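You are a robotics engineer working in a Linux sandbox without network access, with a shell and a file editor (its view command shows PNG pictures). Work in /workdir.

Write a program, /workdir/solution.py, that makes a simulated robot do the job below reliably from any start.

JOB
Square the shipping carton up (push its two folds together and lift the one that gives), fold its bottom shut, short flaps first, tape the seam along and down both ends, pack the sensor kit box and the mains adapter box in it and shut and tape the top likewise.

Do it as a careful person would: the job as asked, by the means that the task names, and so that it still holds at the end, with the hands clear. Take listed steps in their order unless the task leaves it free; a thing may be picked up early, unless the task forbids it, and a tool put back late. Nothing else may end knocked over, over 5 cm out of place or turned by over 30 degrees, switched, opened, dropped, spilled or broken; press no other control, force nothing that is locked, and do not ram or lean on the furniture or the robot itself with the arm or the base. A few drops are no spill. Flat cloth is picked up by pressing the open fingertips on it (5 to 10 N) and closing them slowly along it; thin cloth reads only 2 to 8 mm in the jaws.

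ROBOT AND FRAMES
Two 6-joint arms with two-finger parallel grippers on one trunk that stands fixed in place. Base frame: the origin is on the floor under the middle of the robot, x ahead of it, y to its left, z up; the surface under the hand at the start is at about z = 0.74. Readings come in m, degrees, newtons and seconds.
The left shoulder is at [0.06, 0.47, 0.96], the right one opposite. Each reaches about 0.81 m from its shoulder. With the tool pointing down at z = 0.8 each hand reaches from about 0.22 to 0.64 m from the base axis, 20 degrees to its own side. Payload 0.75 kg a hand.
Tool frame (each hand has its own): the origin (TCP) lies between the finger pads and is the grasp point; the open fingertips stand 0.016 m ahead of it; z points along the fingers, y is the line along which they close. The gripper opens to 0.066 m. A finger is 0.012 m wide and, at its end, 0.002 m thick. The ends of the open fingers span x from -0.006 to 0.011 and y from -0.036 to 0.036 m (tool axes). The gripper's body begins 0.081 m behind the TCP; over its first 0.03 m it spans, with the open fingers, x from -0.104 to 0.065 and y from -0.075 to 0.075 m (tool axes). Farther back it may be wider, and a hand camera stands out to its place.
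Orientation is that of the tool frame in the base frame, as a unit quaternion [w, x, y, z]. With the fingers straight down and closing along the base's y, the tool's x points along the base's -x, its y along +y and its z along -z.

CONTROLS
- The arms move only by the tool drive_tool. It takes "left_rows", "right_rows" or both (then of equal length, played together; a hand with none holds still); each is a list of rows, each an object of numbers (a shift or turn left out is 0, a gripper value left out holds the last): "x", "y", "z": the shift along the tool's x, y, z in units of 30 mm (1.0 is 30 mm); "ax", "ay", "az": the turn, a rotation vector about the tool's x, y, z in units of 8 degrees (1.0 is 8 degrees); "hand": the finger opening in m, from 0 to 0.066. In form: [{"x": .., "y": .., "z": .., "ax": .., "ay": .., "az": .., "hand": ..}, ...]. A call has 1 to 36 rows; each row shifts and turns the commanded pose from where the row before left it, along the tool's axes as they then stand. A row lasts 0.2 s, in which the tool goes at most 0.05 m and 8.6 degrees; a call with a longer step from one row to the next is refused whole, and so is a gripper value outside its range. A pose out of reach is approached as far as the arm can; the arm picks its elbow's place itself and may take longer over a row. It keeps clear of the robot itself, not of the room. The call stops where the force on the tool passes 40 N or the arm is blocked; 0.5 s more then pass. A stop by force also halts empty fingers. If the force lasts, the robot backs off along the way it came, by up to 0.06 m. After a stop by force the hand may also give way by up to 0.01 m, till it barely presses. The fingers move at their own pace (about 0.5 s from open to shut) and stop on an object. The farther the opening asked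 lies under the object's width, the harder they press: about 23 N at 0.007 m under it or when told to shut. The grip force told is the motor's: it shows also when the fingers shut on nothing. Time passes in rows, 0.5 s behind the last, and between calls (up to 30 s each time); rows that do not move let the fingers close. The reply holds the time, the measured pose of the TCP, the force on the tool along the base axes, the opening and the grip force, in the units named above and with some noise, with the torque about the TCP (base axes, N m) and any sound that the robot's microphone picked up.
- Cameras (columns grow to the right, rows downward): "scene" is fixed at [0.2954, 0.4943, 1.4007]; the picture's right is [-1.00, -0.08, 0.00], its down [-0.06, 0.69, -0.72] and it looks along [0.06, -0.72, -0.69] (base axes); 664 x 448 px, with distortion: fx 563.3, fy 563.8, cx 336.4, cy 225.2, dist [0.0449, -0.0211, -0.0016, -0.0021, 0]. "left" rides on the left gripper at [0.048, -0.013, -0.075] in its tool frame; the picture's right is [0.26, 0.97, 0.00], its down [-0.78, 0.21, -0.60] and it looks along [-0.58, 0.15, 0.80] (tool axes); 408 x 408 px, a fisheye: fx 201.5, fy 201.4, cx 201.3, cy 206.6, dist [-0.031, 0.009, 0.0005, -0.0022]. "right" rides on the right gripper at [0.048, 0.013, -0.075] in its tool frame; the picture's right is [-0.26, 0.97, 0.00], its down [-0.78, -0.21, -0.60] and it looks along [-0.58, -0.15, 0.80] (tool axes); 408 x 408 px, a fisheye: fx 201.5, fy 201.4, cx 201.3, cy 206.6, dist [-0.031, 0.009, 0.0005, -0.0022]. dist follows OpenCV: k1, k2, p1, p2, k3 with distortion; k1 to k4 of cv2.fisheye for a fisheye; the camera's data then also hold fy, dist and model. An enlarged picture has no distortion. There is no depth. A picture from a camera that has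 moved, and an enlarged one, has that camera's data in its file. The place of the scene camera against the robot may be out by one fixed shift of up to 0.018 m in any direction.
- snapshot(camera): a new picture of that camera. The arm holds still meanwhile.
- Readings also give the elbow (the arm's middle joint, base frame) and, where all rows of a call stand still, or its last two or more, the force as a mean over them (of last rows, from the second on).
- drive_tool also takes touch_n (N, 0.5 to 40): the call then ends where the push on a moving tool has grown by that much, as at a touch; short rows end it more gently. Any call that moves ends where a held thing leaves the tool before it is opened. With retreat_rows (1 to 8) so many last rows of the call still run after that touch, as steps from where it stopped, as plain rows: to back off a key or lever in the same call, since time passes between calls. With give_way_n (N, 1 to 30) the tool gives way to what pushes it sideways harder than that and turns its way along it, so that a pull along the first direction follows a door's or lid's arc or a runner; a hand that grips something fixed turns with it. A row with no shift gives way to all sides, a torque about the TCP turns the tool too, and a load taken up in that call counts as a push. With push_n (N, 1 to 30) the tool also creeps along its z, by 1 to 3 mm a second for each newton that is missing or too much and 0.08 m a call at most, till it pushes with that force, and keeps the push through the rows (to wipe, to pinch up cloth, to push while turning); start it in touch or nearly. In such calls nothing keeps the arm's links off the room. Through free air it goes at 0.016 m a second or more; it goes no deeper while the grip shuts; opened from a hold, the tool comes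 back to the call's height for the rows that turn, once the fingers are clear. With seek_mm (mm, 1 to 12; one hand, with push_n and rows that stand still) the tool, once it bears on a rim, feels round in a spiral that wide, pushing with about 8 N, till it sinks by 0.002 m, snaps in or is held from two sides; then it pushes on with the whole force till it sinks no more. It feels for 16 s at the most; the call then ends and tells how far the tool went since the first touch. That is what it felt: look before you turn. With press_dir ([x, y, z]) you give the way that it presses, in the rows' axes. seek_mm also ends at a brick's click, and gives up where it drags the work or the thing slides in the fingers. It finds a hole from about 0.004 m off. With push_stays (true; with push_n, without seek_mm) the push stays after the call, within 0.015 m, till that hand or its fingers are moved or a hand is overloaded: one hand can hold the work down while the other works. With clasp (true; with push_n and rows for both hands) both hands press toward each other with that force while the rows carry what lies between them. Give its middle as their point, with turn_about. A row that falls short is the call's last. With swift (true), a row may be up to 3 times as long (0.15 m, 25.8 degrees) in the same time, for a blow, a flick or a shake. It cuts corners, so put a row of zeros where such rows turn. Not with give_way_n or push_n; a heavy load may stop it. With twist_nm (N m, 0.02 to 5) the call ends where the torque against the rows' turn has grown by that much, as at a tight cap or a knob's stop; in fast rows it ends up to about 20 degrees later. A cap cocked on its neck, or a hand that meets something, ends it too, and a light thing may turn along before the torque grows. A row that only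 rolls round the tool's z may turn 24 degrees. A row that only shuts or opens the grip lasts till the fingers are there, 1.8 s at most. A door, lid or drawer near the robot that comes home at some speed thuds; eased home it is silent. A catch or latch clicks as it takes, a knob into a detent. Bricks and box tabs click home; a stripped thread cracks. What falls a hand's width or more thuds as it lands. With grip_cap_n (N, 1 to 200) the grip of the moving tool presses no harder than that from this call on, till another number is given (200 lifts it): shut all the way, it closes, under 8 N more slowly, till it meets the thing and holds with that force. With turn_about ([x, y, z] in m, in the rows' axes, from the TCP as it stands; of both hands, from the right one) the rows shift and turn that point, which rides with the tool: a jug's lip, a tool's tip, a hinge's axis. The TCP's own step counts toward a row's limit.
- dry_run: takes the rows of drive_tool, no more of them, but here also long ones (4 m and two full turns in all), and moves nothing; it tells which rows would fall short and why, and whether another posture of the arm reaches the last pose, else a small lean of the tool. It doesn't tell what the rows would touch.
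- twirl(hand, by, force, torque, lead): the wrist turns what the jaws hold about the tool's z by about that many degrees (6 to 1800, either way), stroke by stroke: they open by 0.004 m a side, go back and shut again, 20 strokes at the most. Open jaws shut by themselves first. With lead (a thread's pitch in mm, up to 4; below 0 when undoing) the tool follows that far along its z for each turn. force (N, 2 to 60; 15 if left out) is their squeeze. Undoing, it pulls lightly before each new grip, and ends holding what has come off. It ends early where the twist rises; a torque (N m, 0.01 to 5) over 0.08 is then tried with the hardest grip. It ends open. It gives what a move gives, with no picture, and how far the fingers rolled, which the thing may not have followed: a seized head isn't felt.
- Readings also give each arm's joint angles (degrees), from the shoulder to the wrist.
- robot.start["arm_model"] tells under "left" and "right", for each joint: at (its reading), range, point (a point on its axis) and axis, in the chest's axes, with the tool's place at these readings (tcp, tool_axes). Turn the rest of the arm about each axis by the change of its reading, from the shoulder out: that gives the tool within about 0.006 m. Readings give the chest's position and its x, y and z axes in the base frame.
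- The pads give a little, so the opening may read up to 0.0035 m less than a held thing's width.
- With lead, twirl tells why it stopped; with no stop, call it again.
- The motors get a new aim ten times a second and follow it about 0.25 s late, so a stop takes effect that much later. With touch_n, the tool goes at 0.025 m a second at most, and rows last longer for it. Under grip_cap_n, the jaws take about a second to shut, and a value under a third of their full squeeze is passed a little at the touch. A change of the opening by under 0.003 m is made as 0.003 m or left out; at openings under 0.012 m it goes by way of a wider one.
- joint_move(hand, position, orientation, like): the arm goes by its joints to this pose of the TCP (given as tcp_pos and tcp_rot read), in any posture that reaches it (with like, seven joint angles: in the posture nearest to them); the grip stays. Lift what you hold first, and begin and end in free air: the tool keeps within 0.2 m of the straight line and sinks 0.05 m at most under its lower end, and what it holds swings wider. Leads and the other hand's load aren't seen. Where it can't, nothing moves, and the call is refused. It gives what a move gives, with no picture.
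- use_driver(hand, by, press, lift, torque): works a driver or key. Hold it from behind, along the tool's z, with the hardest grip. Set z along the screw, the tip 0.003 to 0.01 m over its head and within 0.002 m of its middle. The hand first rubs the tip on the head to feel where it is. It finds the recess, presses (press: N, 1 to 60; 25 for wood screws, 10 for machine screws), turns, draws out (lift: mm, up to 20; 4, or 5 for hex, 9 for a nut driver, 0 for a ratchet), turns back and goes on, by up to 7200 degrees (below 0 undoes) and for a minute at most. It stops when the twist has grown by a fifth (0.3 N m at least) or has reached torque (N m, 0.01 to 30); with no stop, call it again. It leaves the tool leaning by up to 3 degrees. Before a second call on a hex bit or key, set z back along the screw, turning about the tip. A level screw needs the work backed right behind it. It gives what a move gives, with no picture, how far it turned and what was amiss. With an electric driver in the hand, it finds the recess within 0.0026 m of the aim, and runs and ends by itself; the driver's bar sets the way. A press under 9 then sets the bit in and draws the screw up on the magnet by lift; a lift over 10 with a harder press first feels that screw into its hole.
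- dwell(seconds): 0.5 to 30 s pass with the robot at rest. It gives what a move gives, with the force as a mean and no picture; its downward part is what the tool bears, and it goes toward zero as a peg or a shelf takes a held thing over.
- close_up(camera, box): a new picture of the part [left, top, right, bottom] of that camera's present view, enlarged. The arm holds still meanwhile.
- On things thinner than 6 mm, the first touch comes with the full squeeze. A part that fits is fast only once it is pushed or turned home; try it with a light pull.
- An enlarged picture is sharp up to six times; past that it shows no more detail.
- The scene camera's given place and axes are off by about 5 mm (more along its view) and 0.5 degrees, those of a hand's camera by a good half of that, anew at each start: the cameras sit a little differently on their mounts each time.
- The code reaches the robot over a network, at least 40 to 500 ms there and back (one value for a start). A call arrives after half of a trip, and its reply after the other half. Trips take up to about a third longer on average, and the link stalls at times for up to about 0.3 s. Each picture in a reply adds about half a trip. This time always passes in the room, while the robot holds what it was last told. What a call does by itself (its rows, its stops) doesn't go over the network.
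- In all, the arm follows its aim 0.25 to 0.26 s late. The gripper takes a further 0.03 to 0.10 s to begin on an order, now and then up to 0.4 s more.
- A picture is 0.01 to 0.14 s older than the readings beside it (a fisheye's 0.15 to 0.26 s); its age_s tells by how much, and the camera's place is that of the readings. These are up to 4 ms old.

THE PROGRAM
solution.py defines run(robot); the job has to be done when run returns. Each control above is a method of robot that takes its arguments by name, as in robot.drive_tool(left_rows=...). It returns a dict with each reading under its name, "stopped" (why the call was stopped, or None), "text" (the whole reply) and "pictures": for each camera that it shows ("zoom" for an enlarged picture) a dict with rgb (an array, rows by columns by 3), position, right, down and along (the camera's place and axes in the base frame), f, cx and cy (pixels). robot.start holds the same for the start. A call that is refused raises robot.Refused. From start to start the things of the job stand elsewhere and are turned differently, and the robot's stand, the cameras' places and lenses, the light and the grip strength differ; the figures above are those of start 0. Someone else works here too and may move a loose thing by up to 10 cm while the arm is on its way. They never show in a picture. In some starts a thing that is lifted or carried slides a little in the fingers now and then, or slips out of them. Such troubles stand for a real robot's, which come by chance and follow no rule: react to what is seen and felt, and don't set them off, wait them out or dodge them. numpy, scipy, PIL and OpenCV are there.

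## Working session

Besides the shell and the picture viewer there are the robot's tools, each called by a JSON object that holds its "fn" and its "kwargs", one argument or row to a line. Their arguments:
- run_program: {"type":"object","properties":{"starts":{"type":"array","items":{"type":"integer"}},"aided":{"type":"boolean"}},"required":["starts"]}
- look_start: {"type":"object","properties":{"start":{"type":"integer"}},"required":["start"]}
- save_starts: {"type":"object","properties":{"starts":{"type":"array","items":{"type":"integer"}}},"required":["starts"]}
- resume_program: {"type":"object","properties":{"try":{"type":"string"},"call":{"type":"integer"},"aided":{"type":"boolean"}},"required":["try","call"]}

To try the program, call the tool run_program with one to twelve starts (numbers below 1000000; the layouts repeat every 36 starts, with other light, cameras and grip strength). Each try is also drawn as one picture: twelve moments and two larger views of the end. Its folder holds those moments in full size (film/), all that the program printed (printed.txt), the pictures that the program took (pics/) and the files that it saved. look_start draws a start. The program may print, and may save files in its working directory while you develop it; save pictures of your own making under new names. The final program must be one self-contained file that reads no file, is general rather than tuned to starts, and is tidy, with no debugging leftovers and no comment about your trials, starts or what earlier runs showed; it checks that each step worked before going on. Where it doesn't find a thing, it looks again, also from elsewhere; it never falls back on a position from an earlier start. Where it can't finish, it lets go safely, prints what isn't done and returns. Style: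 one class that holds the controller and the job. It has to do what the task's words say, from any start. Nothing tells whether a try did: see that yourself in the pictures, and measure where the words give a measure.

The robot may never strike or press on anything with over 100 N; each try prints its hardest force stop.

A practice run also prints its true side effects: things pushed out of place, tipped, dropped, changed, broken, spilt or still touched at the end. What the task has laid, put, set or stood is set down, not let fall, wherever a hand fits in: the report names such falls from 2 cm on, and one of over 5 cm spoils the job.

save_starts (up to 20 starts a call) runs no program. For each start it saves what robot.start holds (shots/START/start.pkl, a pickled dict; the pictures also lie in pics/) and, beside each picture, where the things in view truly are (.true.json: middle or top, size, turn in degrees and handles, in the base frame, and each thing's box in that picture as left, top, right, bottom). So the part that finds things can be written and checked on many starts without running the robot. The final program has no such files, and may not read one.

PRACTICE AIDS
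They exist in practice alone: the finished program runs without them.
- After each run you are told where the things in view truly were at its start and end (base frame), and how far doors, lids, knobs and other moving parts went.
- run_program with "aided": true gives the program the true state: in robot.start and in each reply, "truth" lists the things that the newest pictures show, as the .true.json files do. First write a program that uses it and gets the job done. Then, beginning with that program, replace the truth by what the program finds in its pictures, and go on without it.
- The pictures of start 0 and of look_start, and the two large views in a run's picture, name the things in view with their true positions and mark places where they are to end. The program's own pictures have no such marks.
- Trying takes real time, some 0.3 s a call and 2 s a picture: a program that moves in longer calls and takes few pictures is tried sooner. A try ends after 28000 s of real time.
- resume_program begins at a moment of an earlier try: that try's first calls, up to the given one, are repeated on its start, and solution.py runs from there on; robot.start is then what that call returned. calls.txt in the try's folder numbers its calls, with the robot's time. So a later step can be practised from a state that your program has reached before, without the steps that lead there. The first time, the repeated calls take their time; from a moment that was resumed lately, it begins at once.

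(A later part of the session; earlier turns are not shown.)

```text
start 148: the program ran to its end; ended at 1162 s after 599 calls; force stops 0; side effects: none; picture: runs/125_start148/film.png
truly, at the start (base frame, m): shipping carton middle [0.423, -0.111, 0.742], turned -53.0 degrees; sensor kit box middle [0.372, 0.152, 0.76], turned 2.0 degrees; shipping carton inside top [0.387, -0.138, 0.818], turned -53.0 degrees; mains adapter box middle [0.318, 0.075, 0.76], turned 9.0 degrees; shipping carton left bottom flap middle [0.337, -0.138, 0.748], turned to 0.0 degrees (shut 90.0, open 0.0); shipping carton front bottom flap middle [0.352, -0.164, 0.742], turned to 0.0 degrees (shut 90.0, open 0.0); shipping carton left wall middle [0.405, -0.087, 0.748], turned to 2.0 degrees (shut 90.0, open 0.0); blue patch lead middle [0.363, 0.222, 0.743]; blue patch plug middle [0.472, 0.198, 0.746], turned -90.0 degrees; shipping carton left top flap middle [0.473, -0.037, 0.748], turned to 0.0 degrees (shut 90.0, open 0.0); shipping carton back bottom flap middle [0.441, -0.285, 0.751], turned to 0.0 degrees (shut 90.0, open 0.0); blue patch plug middle [0.472, 0.246, 0.746], turned -90.0 degrees; shipping carton front top flap middle [0.494, -0.058, 0.742], turned to 0.0 degrees (shut 90.0, open 0.0); shipping carton back wall middle [0.512, -0.232, 0.751], turned to 178.0 degrees (shut 90.0, open 0.0); shipping carton right bottom flap middle [0.462, -0.307, 0.744], turned to -0.0 degrees (shut 90.0, open 0.0); black patch lead middle [0.363, 0.326, 0.743]
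truly, at the end (base frame, m): shipping carton middle [0.449, -0.109, 0.792], turned -54.0 degrees; shipping carton back top flap middle [0.359, -0.182, 0.843], turned to 90.0 degrees (shut 90.0, open 0.0); shipping carton right top flap middle [0.428, -0.214, 0.839], turned to 90.0 degrees (shut 90.0, open 0.0); shipping carton back wall middle [0.328, -0.204, 0.792], turned to 92.5 degrees (shut 90.0, open 0.0); black patch lead middle [0.363, 0.326, 0.743]; shipping carton right wall middle [0.451, -0.244, 0.792], turned to 87.5 degrees (shut 90.0, open 0.0); green patch lead middle [0.363, 0.43, 0.743]; shipping carton front top flap middle [0.418, -0.132, 0.843], turned to 90.3 degrees (shut 90.0, open 0.0); blue patch lead middle [0.363, 0.222, 0.743]; shipping carton left top flap middle [0.349, -0.099, 0.829], turned to 104.8 degrees (shut 90.0, open 0.0); black patch plug middle [0.472, 0.35, 0.746], turned -90.0 degrees; green patch plug middle [0.472, 0.406, 0.746], turned -90.0 degrees; black patch plug middle [0.472, 0.302, 0.746], turned -90.0 degrees; green patch plug middle [0.472, 0.454, 0.746], turned -90.0 degrees; blue patch plug middle [0.472, 0.246, 0.746], turned -90.0 degrees; blue patch plug middle [0.472, 0.198, 0.746], turned -90.0 degrees
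truly, parts that move: shipping carton left bottom flap turns from 90 (shut) to 0 (open) degrees: 0 at the start, 0 to 172 on the way, 89.7 at the end; shipping carton front bottom flap turns from 90 (shut) to 0 (open) degrees: 0 at the start, -1.5 to 90.5 on the way, 90 at the end; shipping carton left wall turns from 90 (shut) to 0 (open) degrees: 2 at the start, 2 to 127.9 on the way, 87.5 at the end; shipping carton left top flap turns from 90 (shut) to 0 (open) degrees: 0 at the start, -0.1 to 172 on the way, 104.8 at the end; shipping carton back bottom flap turns from 90 (shut) to 0 (open) degrees: 0 at the start, -1.5 to 90.4 on the way, 90 at the end; shipping carton front top flap turns from 90 (shut) to 0 (open) degrees: 0 at the start, -74 to 90.3 on the way, 90.3 at the end; shipping carton back wall turns from 90 (shut) to 0 (open) degrees: 178 at the start, 52.1 to 178 on the way, 92.5 at the end; shipping carton right bottom flap turns from 90 (shut) to 0 (open) degrees: -0 at the start, -0 to 172 on the way, 89.7 at the end
The carton is packed and taped.

start 149: the program ran to its end; ended at 1306 s after 611 calls; force stops 0; side effects: none; picture: runs/125_start149/film.png
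truly, at the start (base frame, m): shipping carton middle [0.488, -0.084, 0.742], turned -76.0 degrees; sensor kit box middle [0.598, 0.155, 0.76], turned 5.0 degrees; shipping carton inside top [0.445, -0.095, 0.818], turned -76.0 degrees; mains adapter box middle [0.33, 0.155, 0.76], turned 144.0 degrees; blue patch lead middle [0.363, 0.272, 0.743]; blue patch plug middle [0.472, 0.248, 0.746], turned -90.0 degrees; blue patch plug middle [0.472, 0.296, 0.746], turned -90.0 degrees; black patch lead middle [0.363, 0.376, 0.743]; black patch plug middle [0.472, 0.352, 0.746], turned -90.0 degrees; black patch plug middle [0.472, 0.4, 0.746], turned -90.0 degrees; shipping carton left bottom flap middle [0.399, -0.075, 0.748], turned to 0.0 degrees (shut 90.0, open 0.0); shipping carton front bottom flap middle [0.402, -0.106, 0.742], turned to 0.0 degrees (shut 90.0, open 0.0); green patch plug middle [0.472, 0.456, 0.746], turned -90.0 degrees; shipping carton back bottom flap middle [0.439, -0.251, 0.751], turned to 0.0 degrees (shut 90.0, open 0.0); green patch lead middle [0.363, 0.48, 0.743]; shipping carton left wall middle [0.481, -0.055, 0.748], turned to 2.0 degrees (shut 90.0, open 0.0)
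truly, at the end (base frame, m): shipping carton back top flap middle [0.365, -0.178, 0.843], turned to 89.8 degrees (shut 90.0, open 0.0); shipping carton right top flap middle [0.433, -0.209, 0.839], turned to 90.0 degrees (shut 90.0, open 0.0); shipping carton back wall middle [0.334, -0.2, 0.792], turned to 92.6 degrees (shut 90.0, open 0.0); black patch lead middle [0.363, 0.376, 0.743]; blue patch lead middle [0.363, 0.272, 0.743]; shipping carton right wall middle [0.457, -0.238, 0.792], turned to 87.4 degrees (shut 90.0, open 0.0); shipping carton front top flap middle [0.423, -0.127, 0.843], turned to 90.3 degrees (shut 90.0, open 0.0); green patch lead middle [0.363, 0.48, 0.743]; shipping carton left top flap middle [0.354, -0.095, 0.829], turned to 104.8 degrees (shut 90.0, open 0.0); blue patch plug middle [0.472, 0.296, 0.746], turned -90.0 degrees; blue patch plug middle [0.472, 0.248, 0.746], turned -90.0 degrees; shipping carton left wall middle [0.331, -0.066, 0.792], turned to 87.4 degrees (shut 90.0, open 0.0); red tape gun middle [0.534, -0.472, 0.769], turned -14.0 degrees; fuse pack middle [0.319, -0.672, 0.757], turned 178.0 degrees
truly, parts that move: shipping carton left bottom flap turns from 90 (shut) to 0 (open) degrees: 0 at the start, 0 to 172 on the way, 91.5 at the end; shipping carton front bottom flap turns from 90 (shut) to 0 (open) degrees: 0 at the start, -1.5 to 90.5 on the way, 90 at the end; shipping carton back bottom flap turns from 90 (shut) to 0 (open) degrees: 0 at the start, -1.5 to 90.6 on the way, 90 at the end; shipping carton left wall turns from 90 (shut) to 0 (open) degrees: 2 at the start, 2 to 125.5 on the way, 87.4 at the end; shipping carton right bottom flap turns from 90 (shut) to 0 (open) degrees: -0 at the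 start, -0 to 172 on the way, 89.7 at the end; shipping carton back wall turns from 90 (shut) to 0 (open) degrees: 178 at the start, 54.5 to 178 on the way, 92.6 at the end; shipping carton right wall turns from 90 (shut) to 0 (open) degrees: 2 at the start, 2 to 125.5 on the way, 87.4 at the end; shipping carton back top flap turns from 90 (shut) to 0 (open) degrees: 0 at the start, -62 to 90.8 on the way, 89.8 at the end
The carton is packed and taped.

start 150: the program ran to its end; ended at 676 s after 349 calls; force stops 5, the hardest at 48 N; side effects: pk gun is still touched; pk node is still touched; pk adapter is still touched; picture: runs/125_start150/film.png
truly, at the start (base frame, m): shipping carton middle [0.375, -0.065, 0.742], turned -90.0 degrees; sensor kit box middle [0.6, 0.076, 0.76], turned 90.0 degrees; shipping carton inside top [0.331, -0.065, 0.818], turned -90.0 degrees; mains adapter box middle [0.329, 0.132, 0.76], turned 146.0 degrees; shipping carton back wall middle [0.375, -0.215, 0.751], turned to 178.0 degrees (shut 90.0, open 0.0); shipping carton back top flap middle [0.464, -0.215, 0.751], turned to 0.0 degrees (shut 90.0, open 0.0); shipping carton back bottom flap middle [0.287, -0.215, 0.751], turned to 0.0 degrees (shut 90.0, open 0.0); blue patch lead middle [0.313, 0.272, 0.743]; blue patch plug middle [0.422, 0.248, 0.746], turned -90.0 degrees; shipping carton left wall middle [0.375, -0.035, 0.748], turned to 2.0 degrees (shut 90.0, open 0.0); shipping carton front top flap middle [0.464, -0.065, 0.742], turned to 0.0 degrees (shut 90.0, open 0.0); shipping carton front bottom flap middle [0.287, -0.065, 0.742], turned to 0.0 degrees (shut 90.0, open 0.0); shipping carton left top flap middle [0.46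, -0.035, 0.748], turned to 0.0 degrees (shut 90.0, open 0.0); shipping carton left bottom flap middle [0.291, -0.035, 0.748], turned to 0.0 degrees (shut 90.0, open 0.0); blue patch plug middle [0.422, 0.296, 0.746], turned -90.0 degrees; black patch plug middle [0.422, 0.352, 0.746], turned -90.0 degrees
truly, at the end (base frame, m): shipping carton middle [0.327, -0.195, 0.866], turned -51.0 degrees; sensor kit box middle [0.098, -0.05, 0.853], turned 1.0 degrees; shipping carton inside top [0.386, -0.147, 0.911], turned -51.0 degrees; mains adapter box middle [0.095, 0.083, 0.853], turned 90.0 degrees; red tape gun middle [0.278, -0.346, 1.035], turned -180.0 degrees; shipping carton front bottom flap middle [0.356, -0.171, 0.917], turned to 90.3 degrees (shut 90.0, open 0.0); shipping carton right bottom flap middle [0.433, -0.202, 0.911], turned to 93.0 degrees (shut 90.0, open 0.0); shipping carton right wall middle [0.456, -0.232, 0.866], turned to 87.4 degrees (shut 90.0, open 0.0); shipping carton back bottom flap middle [0.421, -0.128, 0.917], turned to 90.4 degrees (shut 90.0, open 0.0); shipping carton left bottom flap middle [0.344, -0.097, 0.911], turned to 93.7 degrees (shut 90.0, open 0.0); shipping carton front top flap middle [0.327, -0.195, 0.778], turned to 0.2 degrees (shut 90.0, open 0.0); blue patch lead middle [0.313, 0.272, 0.743]; shipping carton left wall middle [0.321, -0.066, 0.866], turned to 87.4 degrees (shut 90.0, open 0.0); shipping carton back wall middle [0.45, -0.104, 0.866], turned to 92.6 degrees (shut 90.0, open 0.0); blue patch plug middle [0.422, 0.248, 0.746], turned -90.0 degrees; shipping carton left top flap middle [0.321, -0.066, 0.782], turned to 0.0 degrees (shut 90.0, open 0.0)
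truly, parts that move: shipping carton back wall turns from 90 (shut) to 0 (open) degrees: 178 at the start, 48.4 to 178 on the way, 92.6 at the end; shipping carton back top flap turns from 90 (shut) to 0 (open) degrees: 0 at the start, -0.9 to 3.9 on the way, 0.7 at the end; shipping carton back bottom flap turns from 90 (shut) to 0 (open) degrees: 0 at the start, -1.5 to 90.4 on the way, 90.4 at the end; shipping carton left wall turns from 90 (shut) to 0 (open) degrees: 2 at the start, 2 to 131.6 on the way, 87.4 at the end; shipping carton front top flap turns from 90 (shut) to 0 (open) degrees: 0 at the start, -2.2 to 4.2 on the way, 0.2 at the end; shipping carton front bottom flap turns from 90 (shut) to 0 (open) degrees: 0 at the start, -1.5 to 90.4 on the way, 90.3 at the end; shipping carton left top flap turns from 90 (shut) to 0 (open) degrees: 0 at the start, 0 to 0 on the way, 0 at the end; shipping carton left bottom flap turns from 90 (shut) to 0 (open) degrees: 0 at the start, 0 to 172 on the way, 93.7 at the end
Could not tape its bottom: stopped in row 6 (right hand): the held thing left the tool; the commanded pose is now the measured one.
Could not tape its bottom: stopped in row 3 (right hand): the force on the tool passed its limit at 40 N.
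Could not tape its bottom: stopped in row 3 (right hand): the force on the tool passed its limit at 40 N.
Could not tape its bottom: stopped in row 36 (right hand): the force on the tool passed its limit at 42 N.
Could not tape its bottom: stopped in row 36 (right hand): the force on the tool passed its limit at 48 N.
Not done: tape its bottom; turn it over; pack the mains adapter box; pack the sensor kit box; fold its top shut; tape its top.

start 151: the program ran to its end; ended at 1394 s after 729 calls; force stops 0; side effects: none; picture: runs/125_start151/film.png
truly, at the start (base frame, m): shipping carton middle [0.443, -0.111, 0.742], turned -101.0 degrees; sensor kit box middle [0.593, 0.104, 0.76], turned -71.0 degrees; shipping carton inside top [0.4, -0.103, 0.818], turned -101.0 degrees; mains adapter box middle [0.626, -0.126, 0.76], turned -15.0 degrees; blue patch plug middle [0.472, 0.198, 0.746], turned -90.0 degrees; blue patch lead middle [0.363, 0.222, 0.743]; blue patch plug middle [0.472, 0.246, 0.746], turned -90.0 degrees; shipping carton back bottom flap middle [0.327, -0.241, 0.751], turned to 0.0 degrees (shut 90.0, open 0.0); black patch plug middle [0.472, 0.302, 0.746], turned -90.0 degrees; shipping carton right bottom flap middle [0.325, -0.271, 0.744], turned to -0.0 degrees (shut 90.0, open 0.0); shipping carton back wall middle [0.414, -0.258, 0.751], turned to 178.0 degrees (shut 90.0, open 0.0); black patch lead middle [0.363, 0.326, 0.743]; shipping carton left bottom flap middle [0.366, -0.065, 0.748], turned to 0.0 degrees (shut 90.0, open 0.0); shipping carton right wall middle [0.408, -0.288, 0.744], turned to 2.0 degrees (shut 90.0, open 0.0); shipping carton left wall middle [0.449, -0.082, 0.748], turned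 to 2.0 degrees (shut 90.0, open 0.0); black patch plug middle [0.472, 0.35, 0.746], turned -90.0 degrees
truly, at the end (base frame, m): shipping carton middle [0.46, -0.104, 0.792], turned -54.0 degrees; shipping carton back top flap middle [0.371, -0.177, 0.843], turned to 90.0 degrees (shut 90.0, open 0.0); shipping carton right top flap middle [0.44, -0.208, 0.839], turned to 90.0 degrees (shut 90.0, open 0.0); shipping carton back wall middle [0.34, -0.2, 0.792], turned to 92.5 degrees (shut 90.0, open 0.0); black patch lead middle [0.363, 0.326, 0.743]; shipping carton right wall middle [0.463, -0.238, 0.792], turned to 87.5 degrees (shut 90.0, open 0.0); shipping carton front top flap middle [0.429, -0.127, 0.843], turned to 90.3 degrees (shut 90.0, open 0.0); blue patch lead middle [0.363, 0.222, 0.743]; shipping carton left top flap middle [0.36, -0.095, 0.829], turned to 104.7 degrees (shut 90.0, open 0.0); black patch plug middle [0.472, 0.35, 0.746], turned -90.0 degrees; green patch plug middle [0.472, 0.406, 0.746], turned -90.0 degrees; black patch plug middle [0.472, 0.302, 0.746], turned -90.0 degrees; green patch plug middle [0.472, 0.454, 0.746], turned -90.0 degrees; blue patch plug middle [0.472, 0.246, 0.746], turned -90.0 degrees; blue patch plug middle [0.472, 0.198, 0.746], turned -90.0 degrees; shipping carton left wall middle [0.337, -0.066, 0.792], turned to 87.5 degrees (shut 90.0, open 0.0)
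truly, parts that move: shipping carton back bottom flap turns from 90 (shut) to 0 (open) degrees: 0 at the start, -1.5 to 90.4 on the way, 90 at the end; shipping carton right bottom flap turns from 90 (shut) to 0 (open) degrees: -0 at the start, -0 to 172 on the way, 89.7 at the end; shipping carton back wall turns from 90 (shut) to 0 (open) degrees: 178 at the start, 52.8 to 178 on the way, 92.5 at the end; shipping carton left bottom flap turns from 90 (shut) to 0 (open) degrees: 0 at the start, 0 to 172 on the way, 89.7 at the end; shipping carton right wall turns from 90 (shut) to 0 (open) degrees: 2 at the start, 2 to 127.2 on the way, 87.5 at the end; shipping carton left wall turns from 90 (shut) to 0 (open) degrees: 2 at the start, 2 to 127.2 on the way, 87.5 at the end; shipping carton back top flap turns from 90 (shut) to 0 (open) degrees: 0 at the start, -65.2 to 90.8 on the way, 90 at the end; shipping carton front bottom flap turns from 90 (shut) to 0 (open) degrees: 0 at the start, -1.5 to 90.4 on the way, 90 at the end
Could not tape its top: the tape broke on the way.
The carton is packed and taped.

start 152: the program ran to its end; ended at 1138 s after 603 calls; force stops 1, the hardest at 51 N; side effects: none; picture: runs/125_start152/film.png
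truly, at the start (base frame, m): shipping carton middle [0.301, -0.06, 0.742], turned -86.0 degrees; sensor kit box middle [0.557, 0.033, 0.76], turned 124.0 degrees; shipping carton inside top [0.256, -0.063, 0.818], turned -86.0 degrees; mains adapter box middle [0.351, 0.135, 0.76], turned 126.0 degrees; shipping carton back top flap middle [0.399, -0.204, 0.751], turned to 0.0 degrees (shut 90.0, open 0.0); shipping carton back wall middle [0.31, -0.21, 0.751], turned to 178.0 degrees (shut 90.0, open 0.0); shipping carton front top flap middle [0.389, -0.055, 0.742], turned to 0.0 degrees (shut 90.0, open 0.0); shipping carton left top flap middle [0.384, -0.025, 0.748], turned to 0.0 degrees (shut 90.0, open 0.0); shipping carton left wall middle [0.299, -0.03, 0.748], turned to 2.0 degrees (shut 90.0, open 0.0); shipping carton back bottom flap middle [0.222, -0.216, 0.751], turned to 0.0 degrees (shut 90.0, open 0.0); shipping carton front bottom flap middle [0.212, -0.066, 0.742], turned to 0.0 degrees (shut 90.0, open 0.0); shipping carton left bottom flap middle [0.214, -0.036, 0.748], turned to 0.0 degrees (shut 90.0, open 0.0); blue patch lead middle [0.313, 0.272, 0.743]; blue patch plug middle [0.422, 0.248, 0.746], turned -90.0 degrees; blue patch plug middle [0.422, 0.296, 0.746], turned -90.0 degrees; red tape gun middle [0.445, -0.442, 0.769], turned 10.0 degrees
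truly, at the end (base frame, m): shipping carton middle [0.453, -0.107, 0.792], turned -54.0 degrees; shipping carton back top flap middle [0.363, -0.18, 0.843], turned to 90.0 degrees (shut 90.0, open 0.0); shipping carton right top flap middle [0.431, -0.211, 0.839], turned to 90.0 degrees (shut 90.0, open 0.0); shipping carton back wall middle [0.332, -0.202, 0.792], turned to 92.5 degrees (shut 90.0, open 0.0); black patch lead middle [0.313, 0.376, 0.743]; blue patch lead middle [0.313, 0.272, 0.743]; shipping carton front top flap middle [0.422, -0.13, 0.843], turned to 90.3 degrees (shut 90.0, open 0.0); black patch plug middle [0.422, 0.4, 0.746], turned -90.0 degrees; red tape gun middle [0.456, -0.445, 0.769], turned 10.0 degrees; green patch plug middle [0.422, 0.456, 0.746], turned -90.0 degrees; shipping carton left top flap middle [0.352, -0.097, 0.829], turned to 104.7 degrees (shut 90.0, open 0.0); blue patch plug middle [0.422, 0.248, 0.746], turned -90.0 degrees; shipping carton left wall middle [0.329, -0.068, 0.792], turned to 87.5 degrees (shut 90.0, open 0.0); fuse pack middle [0.269, -0.672, 0.757], turned 178.0 degrees
truly, parts that move: shipping carton back top flap turns from 90 (shut) to 0 (open) degrees: 0 at the start, -64.1 to 90.8 on the way, 90 at the end; shipping carton back wall turns from 90 (shut) to 0 (open) degrees: 178 at the start, 51.3 to 178 on the way, 92.5 at the end; shipping carton front top flap turns from 90 (shut) to 0 (open) degrees: 0 at the start, -67.7 to 90.4 on the way, 90.3 at the end; shipping carton left top flap turns from 90 (shut) to 0 (open) degrees: 0 at the start, 0 to 172 on the way, 104.7 at the end; shipping carton left wall turns from 90 (shut) to 0 (open) degrees: 2 at the start, 2 to 128.7 on the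 way, 87.5 at the end; shipping carton back bottom flap turns from 90 (shut) to 0 (open) degrees: 0 at the start, -1.5 to 90.5 on the way, 90 at the end; shipping carton front bottom flap turns from 90 (shut) to 0 (open) degrees: 0 at the start, -1.5 to 90.4 on the way, 90 at the end; shipping carton left bottom flap turns from 90 (shut) to 0 (open) degrees: 0 at the start, 0 to 172 on the way, 89.7 at the end
Could not tape its top: stopped in row 2 (left hand): the force on the tool passed its limit at 51 N.
The carton is packed and taped.

start 153: the program ran to its end; ended at 1775 s after 988 calls; force stops 0; side effects: none; picture: runs/125_start153/film.png
truly, at the start (base frame, m): sensor kit box middle [0.631, 0.087, 0.76], turned 86.0 degrees; shipping carton inside top [0.406, -0.058, 0.818], turned -90.0 degrees; mains adapter box middle [0.5, 0.185, 0.76], turned 149.0 degrees; shipping carton back bottom flap middle [0.36, -0.208, 0.751], turned to 0.0 degrees (shut 90.0, open 0.0); shipping carton back wall middle [0.449, -0.209, 0.751], turned to 178.0 degrees (shut 90.0, open 0.0); shipping carton right bottom flap middle [0.364, -0.238, 0.744], turned to -0.0 degrees (shut 90.0, open 0.0); shipping carton right wall middle [0.449, -0.239, 0.744], turned to 2.0 degrees (shut 90.0, open 0.0); shipping carton front bottom flap middle [0.361, -0.058, 0.742], turned to 0.0 degrees (shut 90.0, open 0.0); shipping carton left bottom flap middle [0.366, -0.028, 0.748], turned to 0.0 degrees (shut 90.0, open 0.0); shipping carton left wall middle [0.45, -0.029, 0.748], turned to 2.0 degrees (shut 90.0, open 0.0); shipping carton back top flap middle [0.538, -0.209, 0.751], turned to 0.0 degrees (shut 90.0, open 0.0); shipping carton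 right top flap middle [0.534, -0.239, 0.744], turned to -0.0 degrees (shut 90.0, open 0.0); shipping carton front top flap middle [0.539, -0.059, 0.742], turned to 0.0 degrees (shut 90.0, open 0.0); shipping carton left top flap middle [0.535, -0.029, 0.748], turned to 0.0 degrees (shut 90.0, open 0.0); blue patch lead middle [0.363, 0.322, 0.743]; blue patch plug middle [0.472, 0.298, 0.746], turned -90.0 degrees
truly, at the end (base frame, m): shipping carton middle [0.463, -0.116, 0.792], turned -52.0 degrees; shipping carton back top flap middle [0.376, -0.192, 0.843], turned to 90.1 degrees (shut 90.0, open 0.0); shipping carton right top flap middle [0.445, -0.221, 0.839], turned to 90.0 degrees (shut 90.0, open 0.0); shipping carton back wall middle [0.346, -0.215, 0.792], turned to 92.6 degrees (shut 90.0, open 0.0); blue patch lead middle [0.363, 0.322, 0.743]; black patch lead middle [0.363, 0.426, 0.743]; shipping carton right wall middle [0.47, -0.25, 0.792], turned to 87.4 degrees (shut 90.0, open 0.0); shipping carton front top flap middle [0.433, -0.139, 0.843], turned to 90.3 degrees (shut 90.0, open 0.0); shipping carton left top flap middle [0.363, -0.109, 0.83], turned to 104.6 degrees (shut 90.0, open 0.0); blue patch plug middle [0.472, 0.346, 0.746], turned -90.0 degrees; blue patch plug middle [0.472, 0.298, 0.746], turned -90.0 degrees; shipping carton left wall middle [0.339, -0.081, 0.792], turned to 87.4 degrees (shut 90.0, open 0.0); fuse pack middle [0.319, -0.622, 0.757], turned 178.0 degrees; red tape gun middle [0.577, -0.411, 0.769], turned -16.0 degrees
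truly, parts that move: shipping carton back bottom flap turns from 90 (shut) to 0 (open) degrees: 0 at the start, -1.5 to 90.5 on the way, 90 at the end; shipping carton back wall turns from 90 (shut) to 0 (open) degrees: 178 at the start, 51 to 178 on the way, 92.6 at the end; shipping carton right bottom flap turns from 90 (shut) to 0 (open) degrees: -0 at the start, -0 to 172 on the way, 89.7 at the end; shipping carton right wall turns from 90 (shut) to 0 (open) degrees: 2 at the start, 2 to 129 on the way, 87.4 at the end; shipping carton front bottom flap turns from 90 (shut) to 0 (open) degrees: 0 at the start, -4.7 to 90.5 on the way, 90 at the end; shipping carton left bottom flap turns from 90 (shut) to 0 (open) degrees: 0 at the start, 0 to 172 on the way, 91.7 at the end; shipping carton left wall turns from 90 (shut) to 0 (open) degrees: 2 at the start, 2 to 129 on the way, 87.4 at the end; shipping carton back top flap turns from 90 (shut) to 0 (open) degrees: 0 at the start, -61.2 to 90.8 on the way, 90.1 at the end
Could not tape its bottom: the tape doesn't lie right.
Could not tape its bottom: the tape doesn't lie right.
Could not tape its bottom: the tape doesn't lie right.
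Could not tape its bottom: the tape doesn't lie right.
The carton is packed and taped.

start 154: the program ran to its end; ended at 750 s after 399 calls; force stops 0; side effects: pk node is still touched; pk adapter is still touched; picture: runs/125_start154/film.png
truly, at the start (base frame, m): shipping carton middle [0.462, -0.032, 0.742], turned -83.0 degrees; sensor kit box middle [0.616, 0.174, 0.76], turned 36.0 degrees; shipping carton inside top [0.418, -0.037, 0.818], turned -83.0 degrees; mains adapter box middle [0.453, 0.146, 0.76], turned 169.0 degrees; blue patch plug middle [0.472, 0.298, 0.746], turned -90.0 degrees; blue patch lead middle [0.363, 0.322, 0.743]; blue patch plug middle [0.472, 0.346, 0.746], turned -90.0 degrees; shipping carton back bottom flap middle [0.392, -0.191, 0.751], turned to 0.0 degrees (shut 90.0, open 0.0); shipping carton front bottom flap middle [0.374, -0.042, 0.742], turned to 0.0 degrees (shut 90.0, open 0.0); shipping carton left bottom flap middle [0.375, -0.012, 0.748], turned to 0.0 degrees (shut 90.0, open 0.0); shipping carton right bottom flap middle [0.399, -0.221, 0.744], turned to -0.0 degrees (shut 90.0, open 0.0); black patch plug middle [0.472, 0.402, 0.746], turned -90.0 degrees; shipping carton back wall middle [0.48, -0.181, 0.751], turned to 178.0 degrees (shut 90.0, open 0.0); shipping carton left wall middle [0.459, -0.002, 0.748], turned to 2.0 degrees (shut 90.0, open 0.0); black patch lead middle [0.363, 0.426, 0.743]; shipping carton right wall middle [0.483, -0.211, 0.744], turned to 2.0 degrees (shut 90.0, open 0.0)
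truly, at the end (base frame, m): shipping carton middle [0.313, -0.185, 0.866], turned -50.0 degrees; sensor kit box middle [0.095, -0.044, 0.853], turned 0.0 degrees; shipping carton inside top [0.372, -0.136, 0.911], turned -50.0 degrees; mains adapter box middle [0.095, 0.083, 0.853], turned 150.0 degrees; shipping carton front bottom flap middle [0.342, -0.16, 0.917], turned to 90.3 degrees (shut 90.0, open 0.0); shipping carton right bottom flap middle [0.419, -0.19, 0.91], turned to 94.5 degrees (shut 90.0, open 0.0); shipping carton right wall middle [0.442, -0.221, 0.866], turned to 87.4 degrees (shut 90.0, open 0.0); shipping carton back bottom flap middle [0.406, -0.116, 0.917], turned to 90.4 degrees (shut 90.0, open 0.0); shipping carton left bottom flap middle [0.329, -0.086, 0.91], turned to 94.2 degrees (shut 90.0, open 0.0); blue patch lead middle [0.363, 0.322, 0.743]; black patch lead middle [0.363, 0.426, 0.743]; shipping carton front top flap middle [0.313, -0.184, 0.778], turned to 0.9 degrees (shut 90.0, open 0.0); shipping carton right top flap middle [0.442, -0.221, 0.782], turned to 0.0 degrees (shut 90.0, open 0.0); shipping carton back wall middle [0.436, -0.092, 0.866], turned to 92.6 degrees (shut 90.0, open 0.0); shipping carton left wall middle [0.306, -0.056, 0.866], turned to 87.4 degrees (shut 90.0, open 0.0); blue patch plug middle [0.472, 0.346, 0.746], turned -90.0 degrees
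truly, parts that move: shipping carton back bottom flap turns from 90 (shut) to 0 (open) degrees: 0 at the start, -1.5 to 90.4 on the way, 90.4 at the end; shipping carton front bottom flap turns from 90 (shut) to 0 (open) degrees: 0 at the start, -1.5 to 90.4 on the way, 90.3 at the end; shipping carton left bottom flap turns from 90 (shut) to 0 (open) degrees: 0 at the start, 0 to 172 on the way, 94.2 at the end; shipping carton right bottom flap turns from 90 (shut) to 0 (open) degrees: -0 at the start, -0 to 172 on the way, 94.5 at the end; shipping carton back wall turns from 90 (shut) to 0 (open) degrees: 178 at the start, 49.5 to 178 on the way, 92.6 at the end; shipping carton left wall turns from 90 (shut) to 0 (open) degrees: 2 at the start, 2 to 130.5 on the way, 87.4 at the end; shipping carton right wall turns from 90 (shut) to 0 (open) degrees: 2 at the start, 2 to 130.5 on the way, 87.4 at the end; shipping carton back top flap turns from 90 (shut) to 0 (open) degrees: 0 at the start, -1.1 to 4 on the way, 0.1 at the end
Could not tape its bottom: stopped in row 15 (right hand): the held thing left the tool; the commanded pose is now the measured one.
Could not tape its bottom: can't find the tape gun.
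Could not tape its bottom: can't find the tape gun.
Could not tape its bottom: can't find the tape gun.
Could not tape its bottom: can't find the tape gun.
Not done: tape its bottom; turn it over; pack the mains adapter box; pack the sensor kit box; fold its top shut; tape its top.

start 155: the program ran to its end; ended at 1108 s after 606 calls; force stops 0; side effects: none; picture: runs/125_start155/film.png
truly, at the start (base frame, m): sensor kit box middle [0.574, 0.022, 0.76], turned 119.0 degrees; shipping carton inside top [0.362, -0.138, 0.818], turned -67.0 degrees; mains adapter box middle [0.346, 0.149, 0.76], turned -57.0 degrees; shipping carton left bottom flap middle [0.314, -0.125, 0.748], turned to 0.0 degrees (shut 90.0, open 0.0); shipping carton front bottom flap middle [0.322, -0.155, 0.742], turned to 0.0 degrees (shut 90.0, open 0.0); shipping carton left wall middle [0.392, -0.092, 0.748], turned to 2.0 degrees (shut 90.0, open 0.0); shipping carton back bottom flap middle [0.38, -0.293, 0.751], turned to 0.0 degrees (shut 90.0, open 0.0); shipping carton back wall middle [0.462, -0.258, 0.751], turned to 178.0 degrees (shut 90.0, open 0.0); shipping carton left top flap middle [0.47, -0.059, 0.748], turned to 0.0 degrees (shut 90.0, open 0.0); shipping carton right bottom flap middle [0.395, -0.319, 0.744], turned to -0.0 degrees (shut 90.0, open 0.0); shipping carton front top flap middle [0.485, -0.086, 0.742], turned to 0.0 degrees (shut 90.0, open 0.0); blue patch lead middle [0.313, 0.272, 0.743]; shipping carton back top flap middle [0.544, -0.224, 0.751], turned to 0.0 degrees (shut 90.0, open 0.0); blue patch plug middle [0.422, 0.248, 0.746], turned -90.0 degrees; blue patch plug middle [0.422, 0.296, 0.746], turned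 -90.0 degrees; black patch lead middle [0.313, 0.376, 0.743]
truly, at the end (base frame, m): shipping carton middle [0.461, -0.102, 0.792], turned -54.0 degrees; shipping carton back top flap middle [0.371, -0.175, 0.843], turned to 90.1 degrees (shut 90.0, open 0.0); shipping carton right top flap middle [0.439, -0.206, 0.839], turned to 90.0 degrees (shut 90.0, open 0.0); shipping carton back wall middle [0.34, -0.197, 0.792], turned to 92.5 degrees (shut 90.0, open 0.0); black patch lead middle [0.313, 0.376, 0.743]; shipping carton right wall middle [0.463, -0.237, 0.792], turned to 87.5 degrees (shut 90.0, open 0.0); blue patch lead middle [0.313, 0.272, 0.743]; shipping carton front top flap middle [0.43, -0.125, 0.843], turned to 90.3 degrees (shut 90.0, open 0.0); black patch plug middle [0.422, 0.352, 0.746], turned -90.0 degrees; black patch plug middle [0.422, 0.4, 0.746], turned -90.0 degrees; green patch lead middle [0.313, 0.48, 0.743]; blue patch plug middle [0.422, 0.296, 0.746], turned -90.0 degrees; green patch plug middle [0.422, 0.456, 0.746], turned -90.0 degrees; shipping carton left top flap middle [0.361, -0.092, 0.829], turned to 104.7 degrees (shut 90.0, open 0.0); blue patch plug middle [0.422, 0.248, 0.746], turned -90.0 degrees; red tape gun middle [0.465, -0.471, 0.769], turned -18.0 degrees
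truly, parts that move: shipping carton left bottom flap turns from 90 (shut) to 0 (open) degrees: 0 at the start, 0 to 172 on the way, 89.7 at the end; shipping carton front bottom flap turns from 90 (shut) to 0 (open) degrees: 0 at the start, -1.5 to 90.4 on the way, 90 at the end; shipping carton left wall turns from 90 (shut) to 0 (open) degrees: 2 at the start, 2 to 129.3 on the way, 87.5 at the end; shipping carton back bottom flap turns from 90 (shut) to 0 (open) degrees: 0 at the start, -1.5 to 90.5 on the way, 90 at the end; shipping carton back wall turns from 90 (shut) to 0 (open) degrees: 178 at the start, 50.7 to 178 on the way, 92.5 at the end; shipping carton left top flap turns from 90 (shut) to 0 (open) degrees: 0 at the start, 0 to 172 on the way, 104.7 at the end; shipping carton right bottom flap turns from 90 (shut) to 0 (open) degrees: -0 at the start, -0 to 172 on the way, 89.7 at the end; shipping carton front top flap turns from 90 (shut) to 0 (open) degrees: 0 at the start, -66.7 to 90.3 on the way, 90.3 at the end
The carton is packed and taped.

start 171: the program ran to its end; ended at 632 s after 311 calls; force stops 0; side effects: pk node is still touched; pk adapter is still touched; picture: runs/125_start171/film.png
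truly, at the start (base frame, m): shipping carton middle [0.466, 0.049, 0.742], turned -93.0 degrees; sensor kit box middle [0.598, 0.203, 0.76], turned 45.0 degrees; shipping carton inside top [0.422, 0.052, 0.818], turned -93.0 degrees; mains adapter box middle [0.47, 0.222, 0.76], turned -69.0 degrees; shipping carton back bottom flap middle [0.368, -0.095, 0.751], turned to 0.0 degrees (shut 90.0, open 0.0); black patch plug middle [0.522, 0.402, 0.746], turned -90.0 degrees; blue patch plug middle [0.522, 0.346, 0.746], turned -90.0 degrees; black patch lead middle [0.413, 0.426, 0.743]; blue patch lead middle [0.413, 0.322, 0.743]; shipping carton right bottom flap middle [0.37, -0.126, 0.744], turned to -0.0 degrees (shut 90.0, open 0.0); black patch plug middle [0.522, 0.45, 0.746], turned -90.0 degrees; blue patch plug middle [0.522, 0.298, 0.746], turned -90.0 degrees; shipping carton back wall middle [0.457, -0.101, 0.751], turned to 178.0 degrees (shut 90.0, open 0.0); shipping carton front bottom flap middle [0.378, 0.054, 0.742], turned to 0.0 degrees (shut 90.0, open 0.0); shipping carton right wall middle [0.455, -0.131, 0.744], turned to 2.0 degrees (shut 90.0, open 0.0); shipping carton left bottom flap middle [0.383, 0.084, 0.748], turned to 0.0 degrees (shut 90.0, open 0.0)
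truly, at the end (base frame, m): shipping carton middle [0.308, -0.127, 0.866], turned -51.0 degrees; sensor kit box middle [0.102, -0.051, 0.853], turned -61.0 degrees; shipping carton inside top [0.367, -0.079, 0.911], turned -51.0 degrees; mains adapter box middle [0.099, 0.083, 0.853], turned -151.0 degrees; shipping carton front bottom flap middle [0.33, -0.109, 0.942], turned to 48.4 degrees (shut 90.0, open 0.0); shipping carton right bottom flap middle [0.414, -0.133, 0.912], turned to 91.8 degrees (shut 90.0, open 0.0); shipping carton right wall middle [0.437, -0.164, 0.866], turned to 87.4 degrees (shut 90.0, open 0.0); blue patch lead middle [0.413, 0.322, 0.743]; shipping carton back bottom flap middle [0.409, -0.053, 0.943], turned to 46.7 degrees (shut 90.0, open 0.0); black patch lead middle [0.413, 0.426, 0.743]; red tape gun middle [0.535, -0.387, 0.789], turned 113.0 degrees; shipping carton left bottom flap middle [0.325, -0.029, 0.912], turned to 91.3 degrees (shut 90.0, open 0.0); shipping carton front top flap middle [0.307, -0.128, 0.778], turned to -1.0 degrees (shut 90.0, open 0.0); shipping carton right top flap middle [0.436, -0.163, 0.782], turned to 1.1 degrees (shut 90.0, open 0.0); green patch lead middle [0.413, 0.53, 0.743]; blue patch plug middle [0.522, 0.346, 0.746], turned -90.0 degrees
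truly, parts that move: shipping carton back bottom flap turns from 90 (shut) to 0 (open) degrees: 0 at the start, -1.5 to 90.4 on the way, 46.7 at the end; shipping carton right bottom flap turns from 90 (shut) to 0 (open) degrees: -0 at the start, -0 to 172 on the way, 91.8 at the end; shipping carton back wall turns from 90 (shut) to 0 (open) degrees: 178 at the start, 54 to 178 on the way, 92.6 at the end; shipping carton front bottom flap turns from 90 (shut) to 0 (open) degrees: 0 at the start, -1.5 to 90.4 on the way, 48.4 at the end; shipping carton right wall turns from 90 (shut) to 0 (open) degrees: 2 at the start, 2 to 126 on the way, 87.4 at the end; shipping carton left bottom flap turns from 90 (shut) to 0 (open) degrees: 0 at the start, 0 to 172 on the way, 91.3 at the end; shipping carton left wall turns from 90 (shut) to 0 (open) degrees: 2 at the start, 2 to 126 on the way, 87.4 at the end; shipping carton left top flap turns from 90 (shut) to 0 (open) degrees: 0 at the start, 0 to 0 on the way, 0 at the end
Could not tape its bottom: stopped in row 26 (right hand): the held thing left the tool; the commanded pose is now the measured one.
Could not tape its bottom: can't find the tape gun.
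Could not tape its bottom: can't find the tape gun.
Could not tape its bottom: can't find the tape gun.
Could not tape its bottom: can't find the tape gun.
Not done: tape its bottom; turn it over; pack the mains adapter box; pack the sensor kit box; fold its top shut; tape its top.
```

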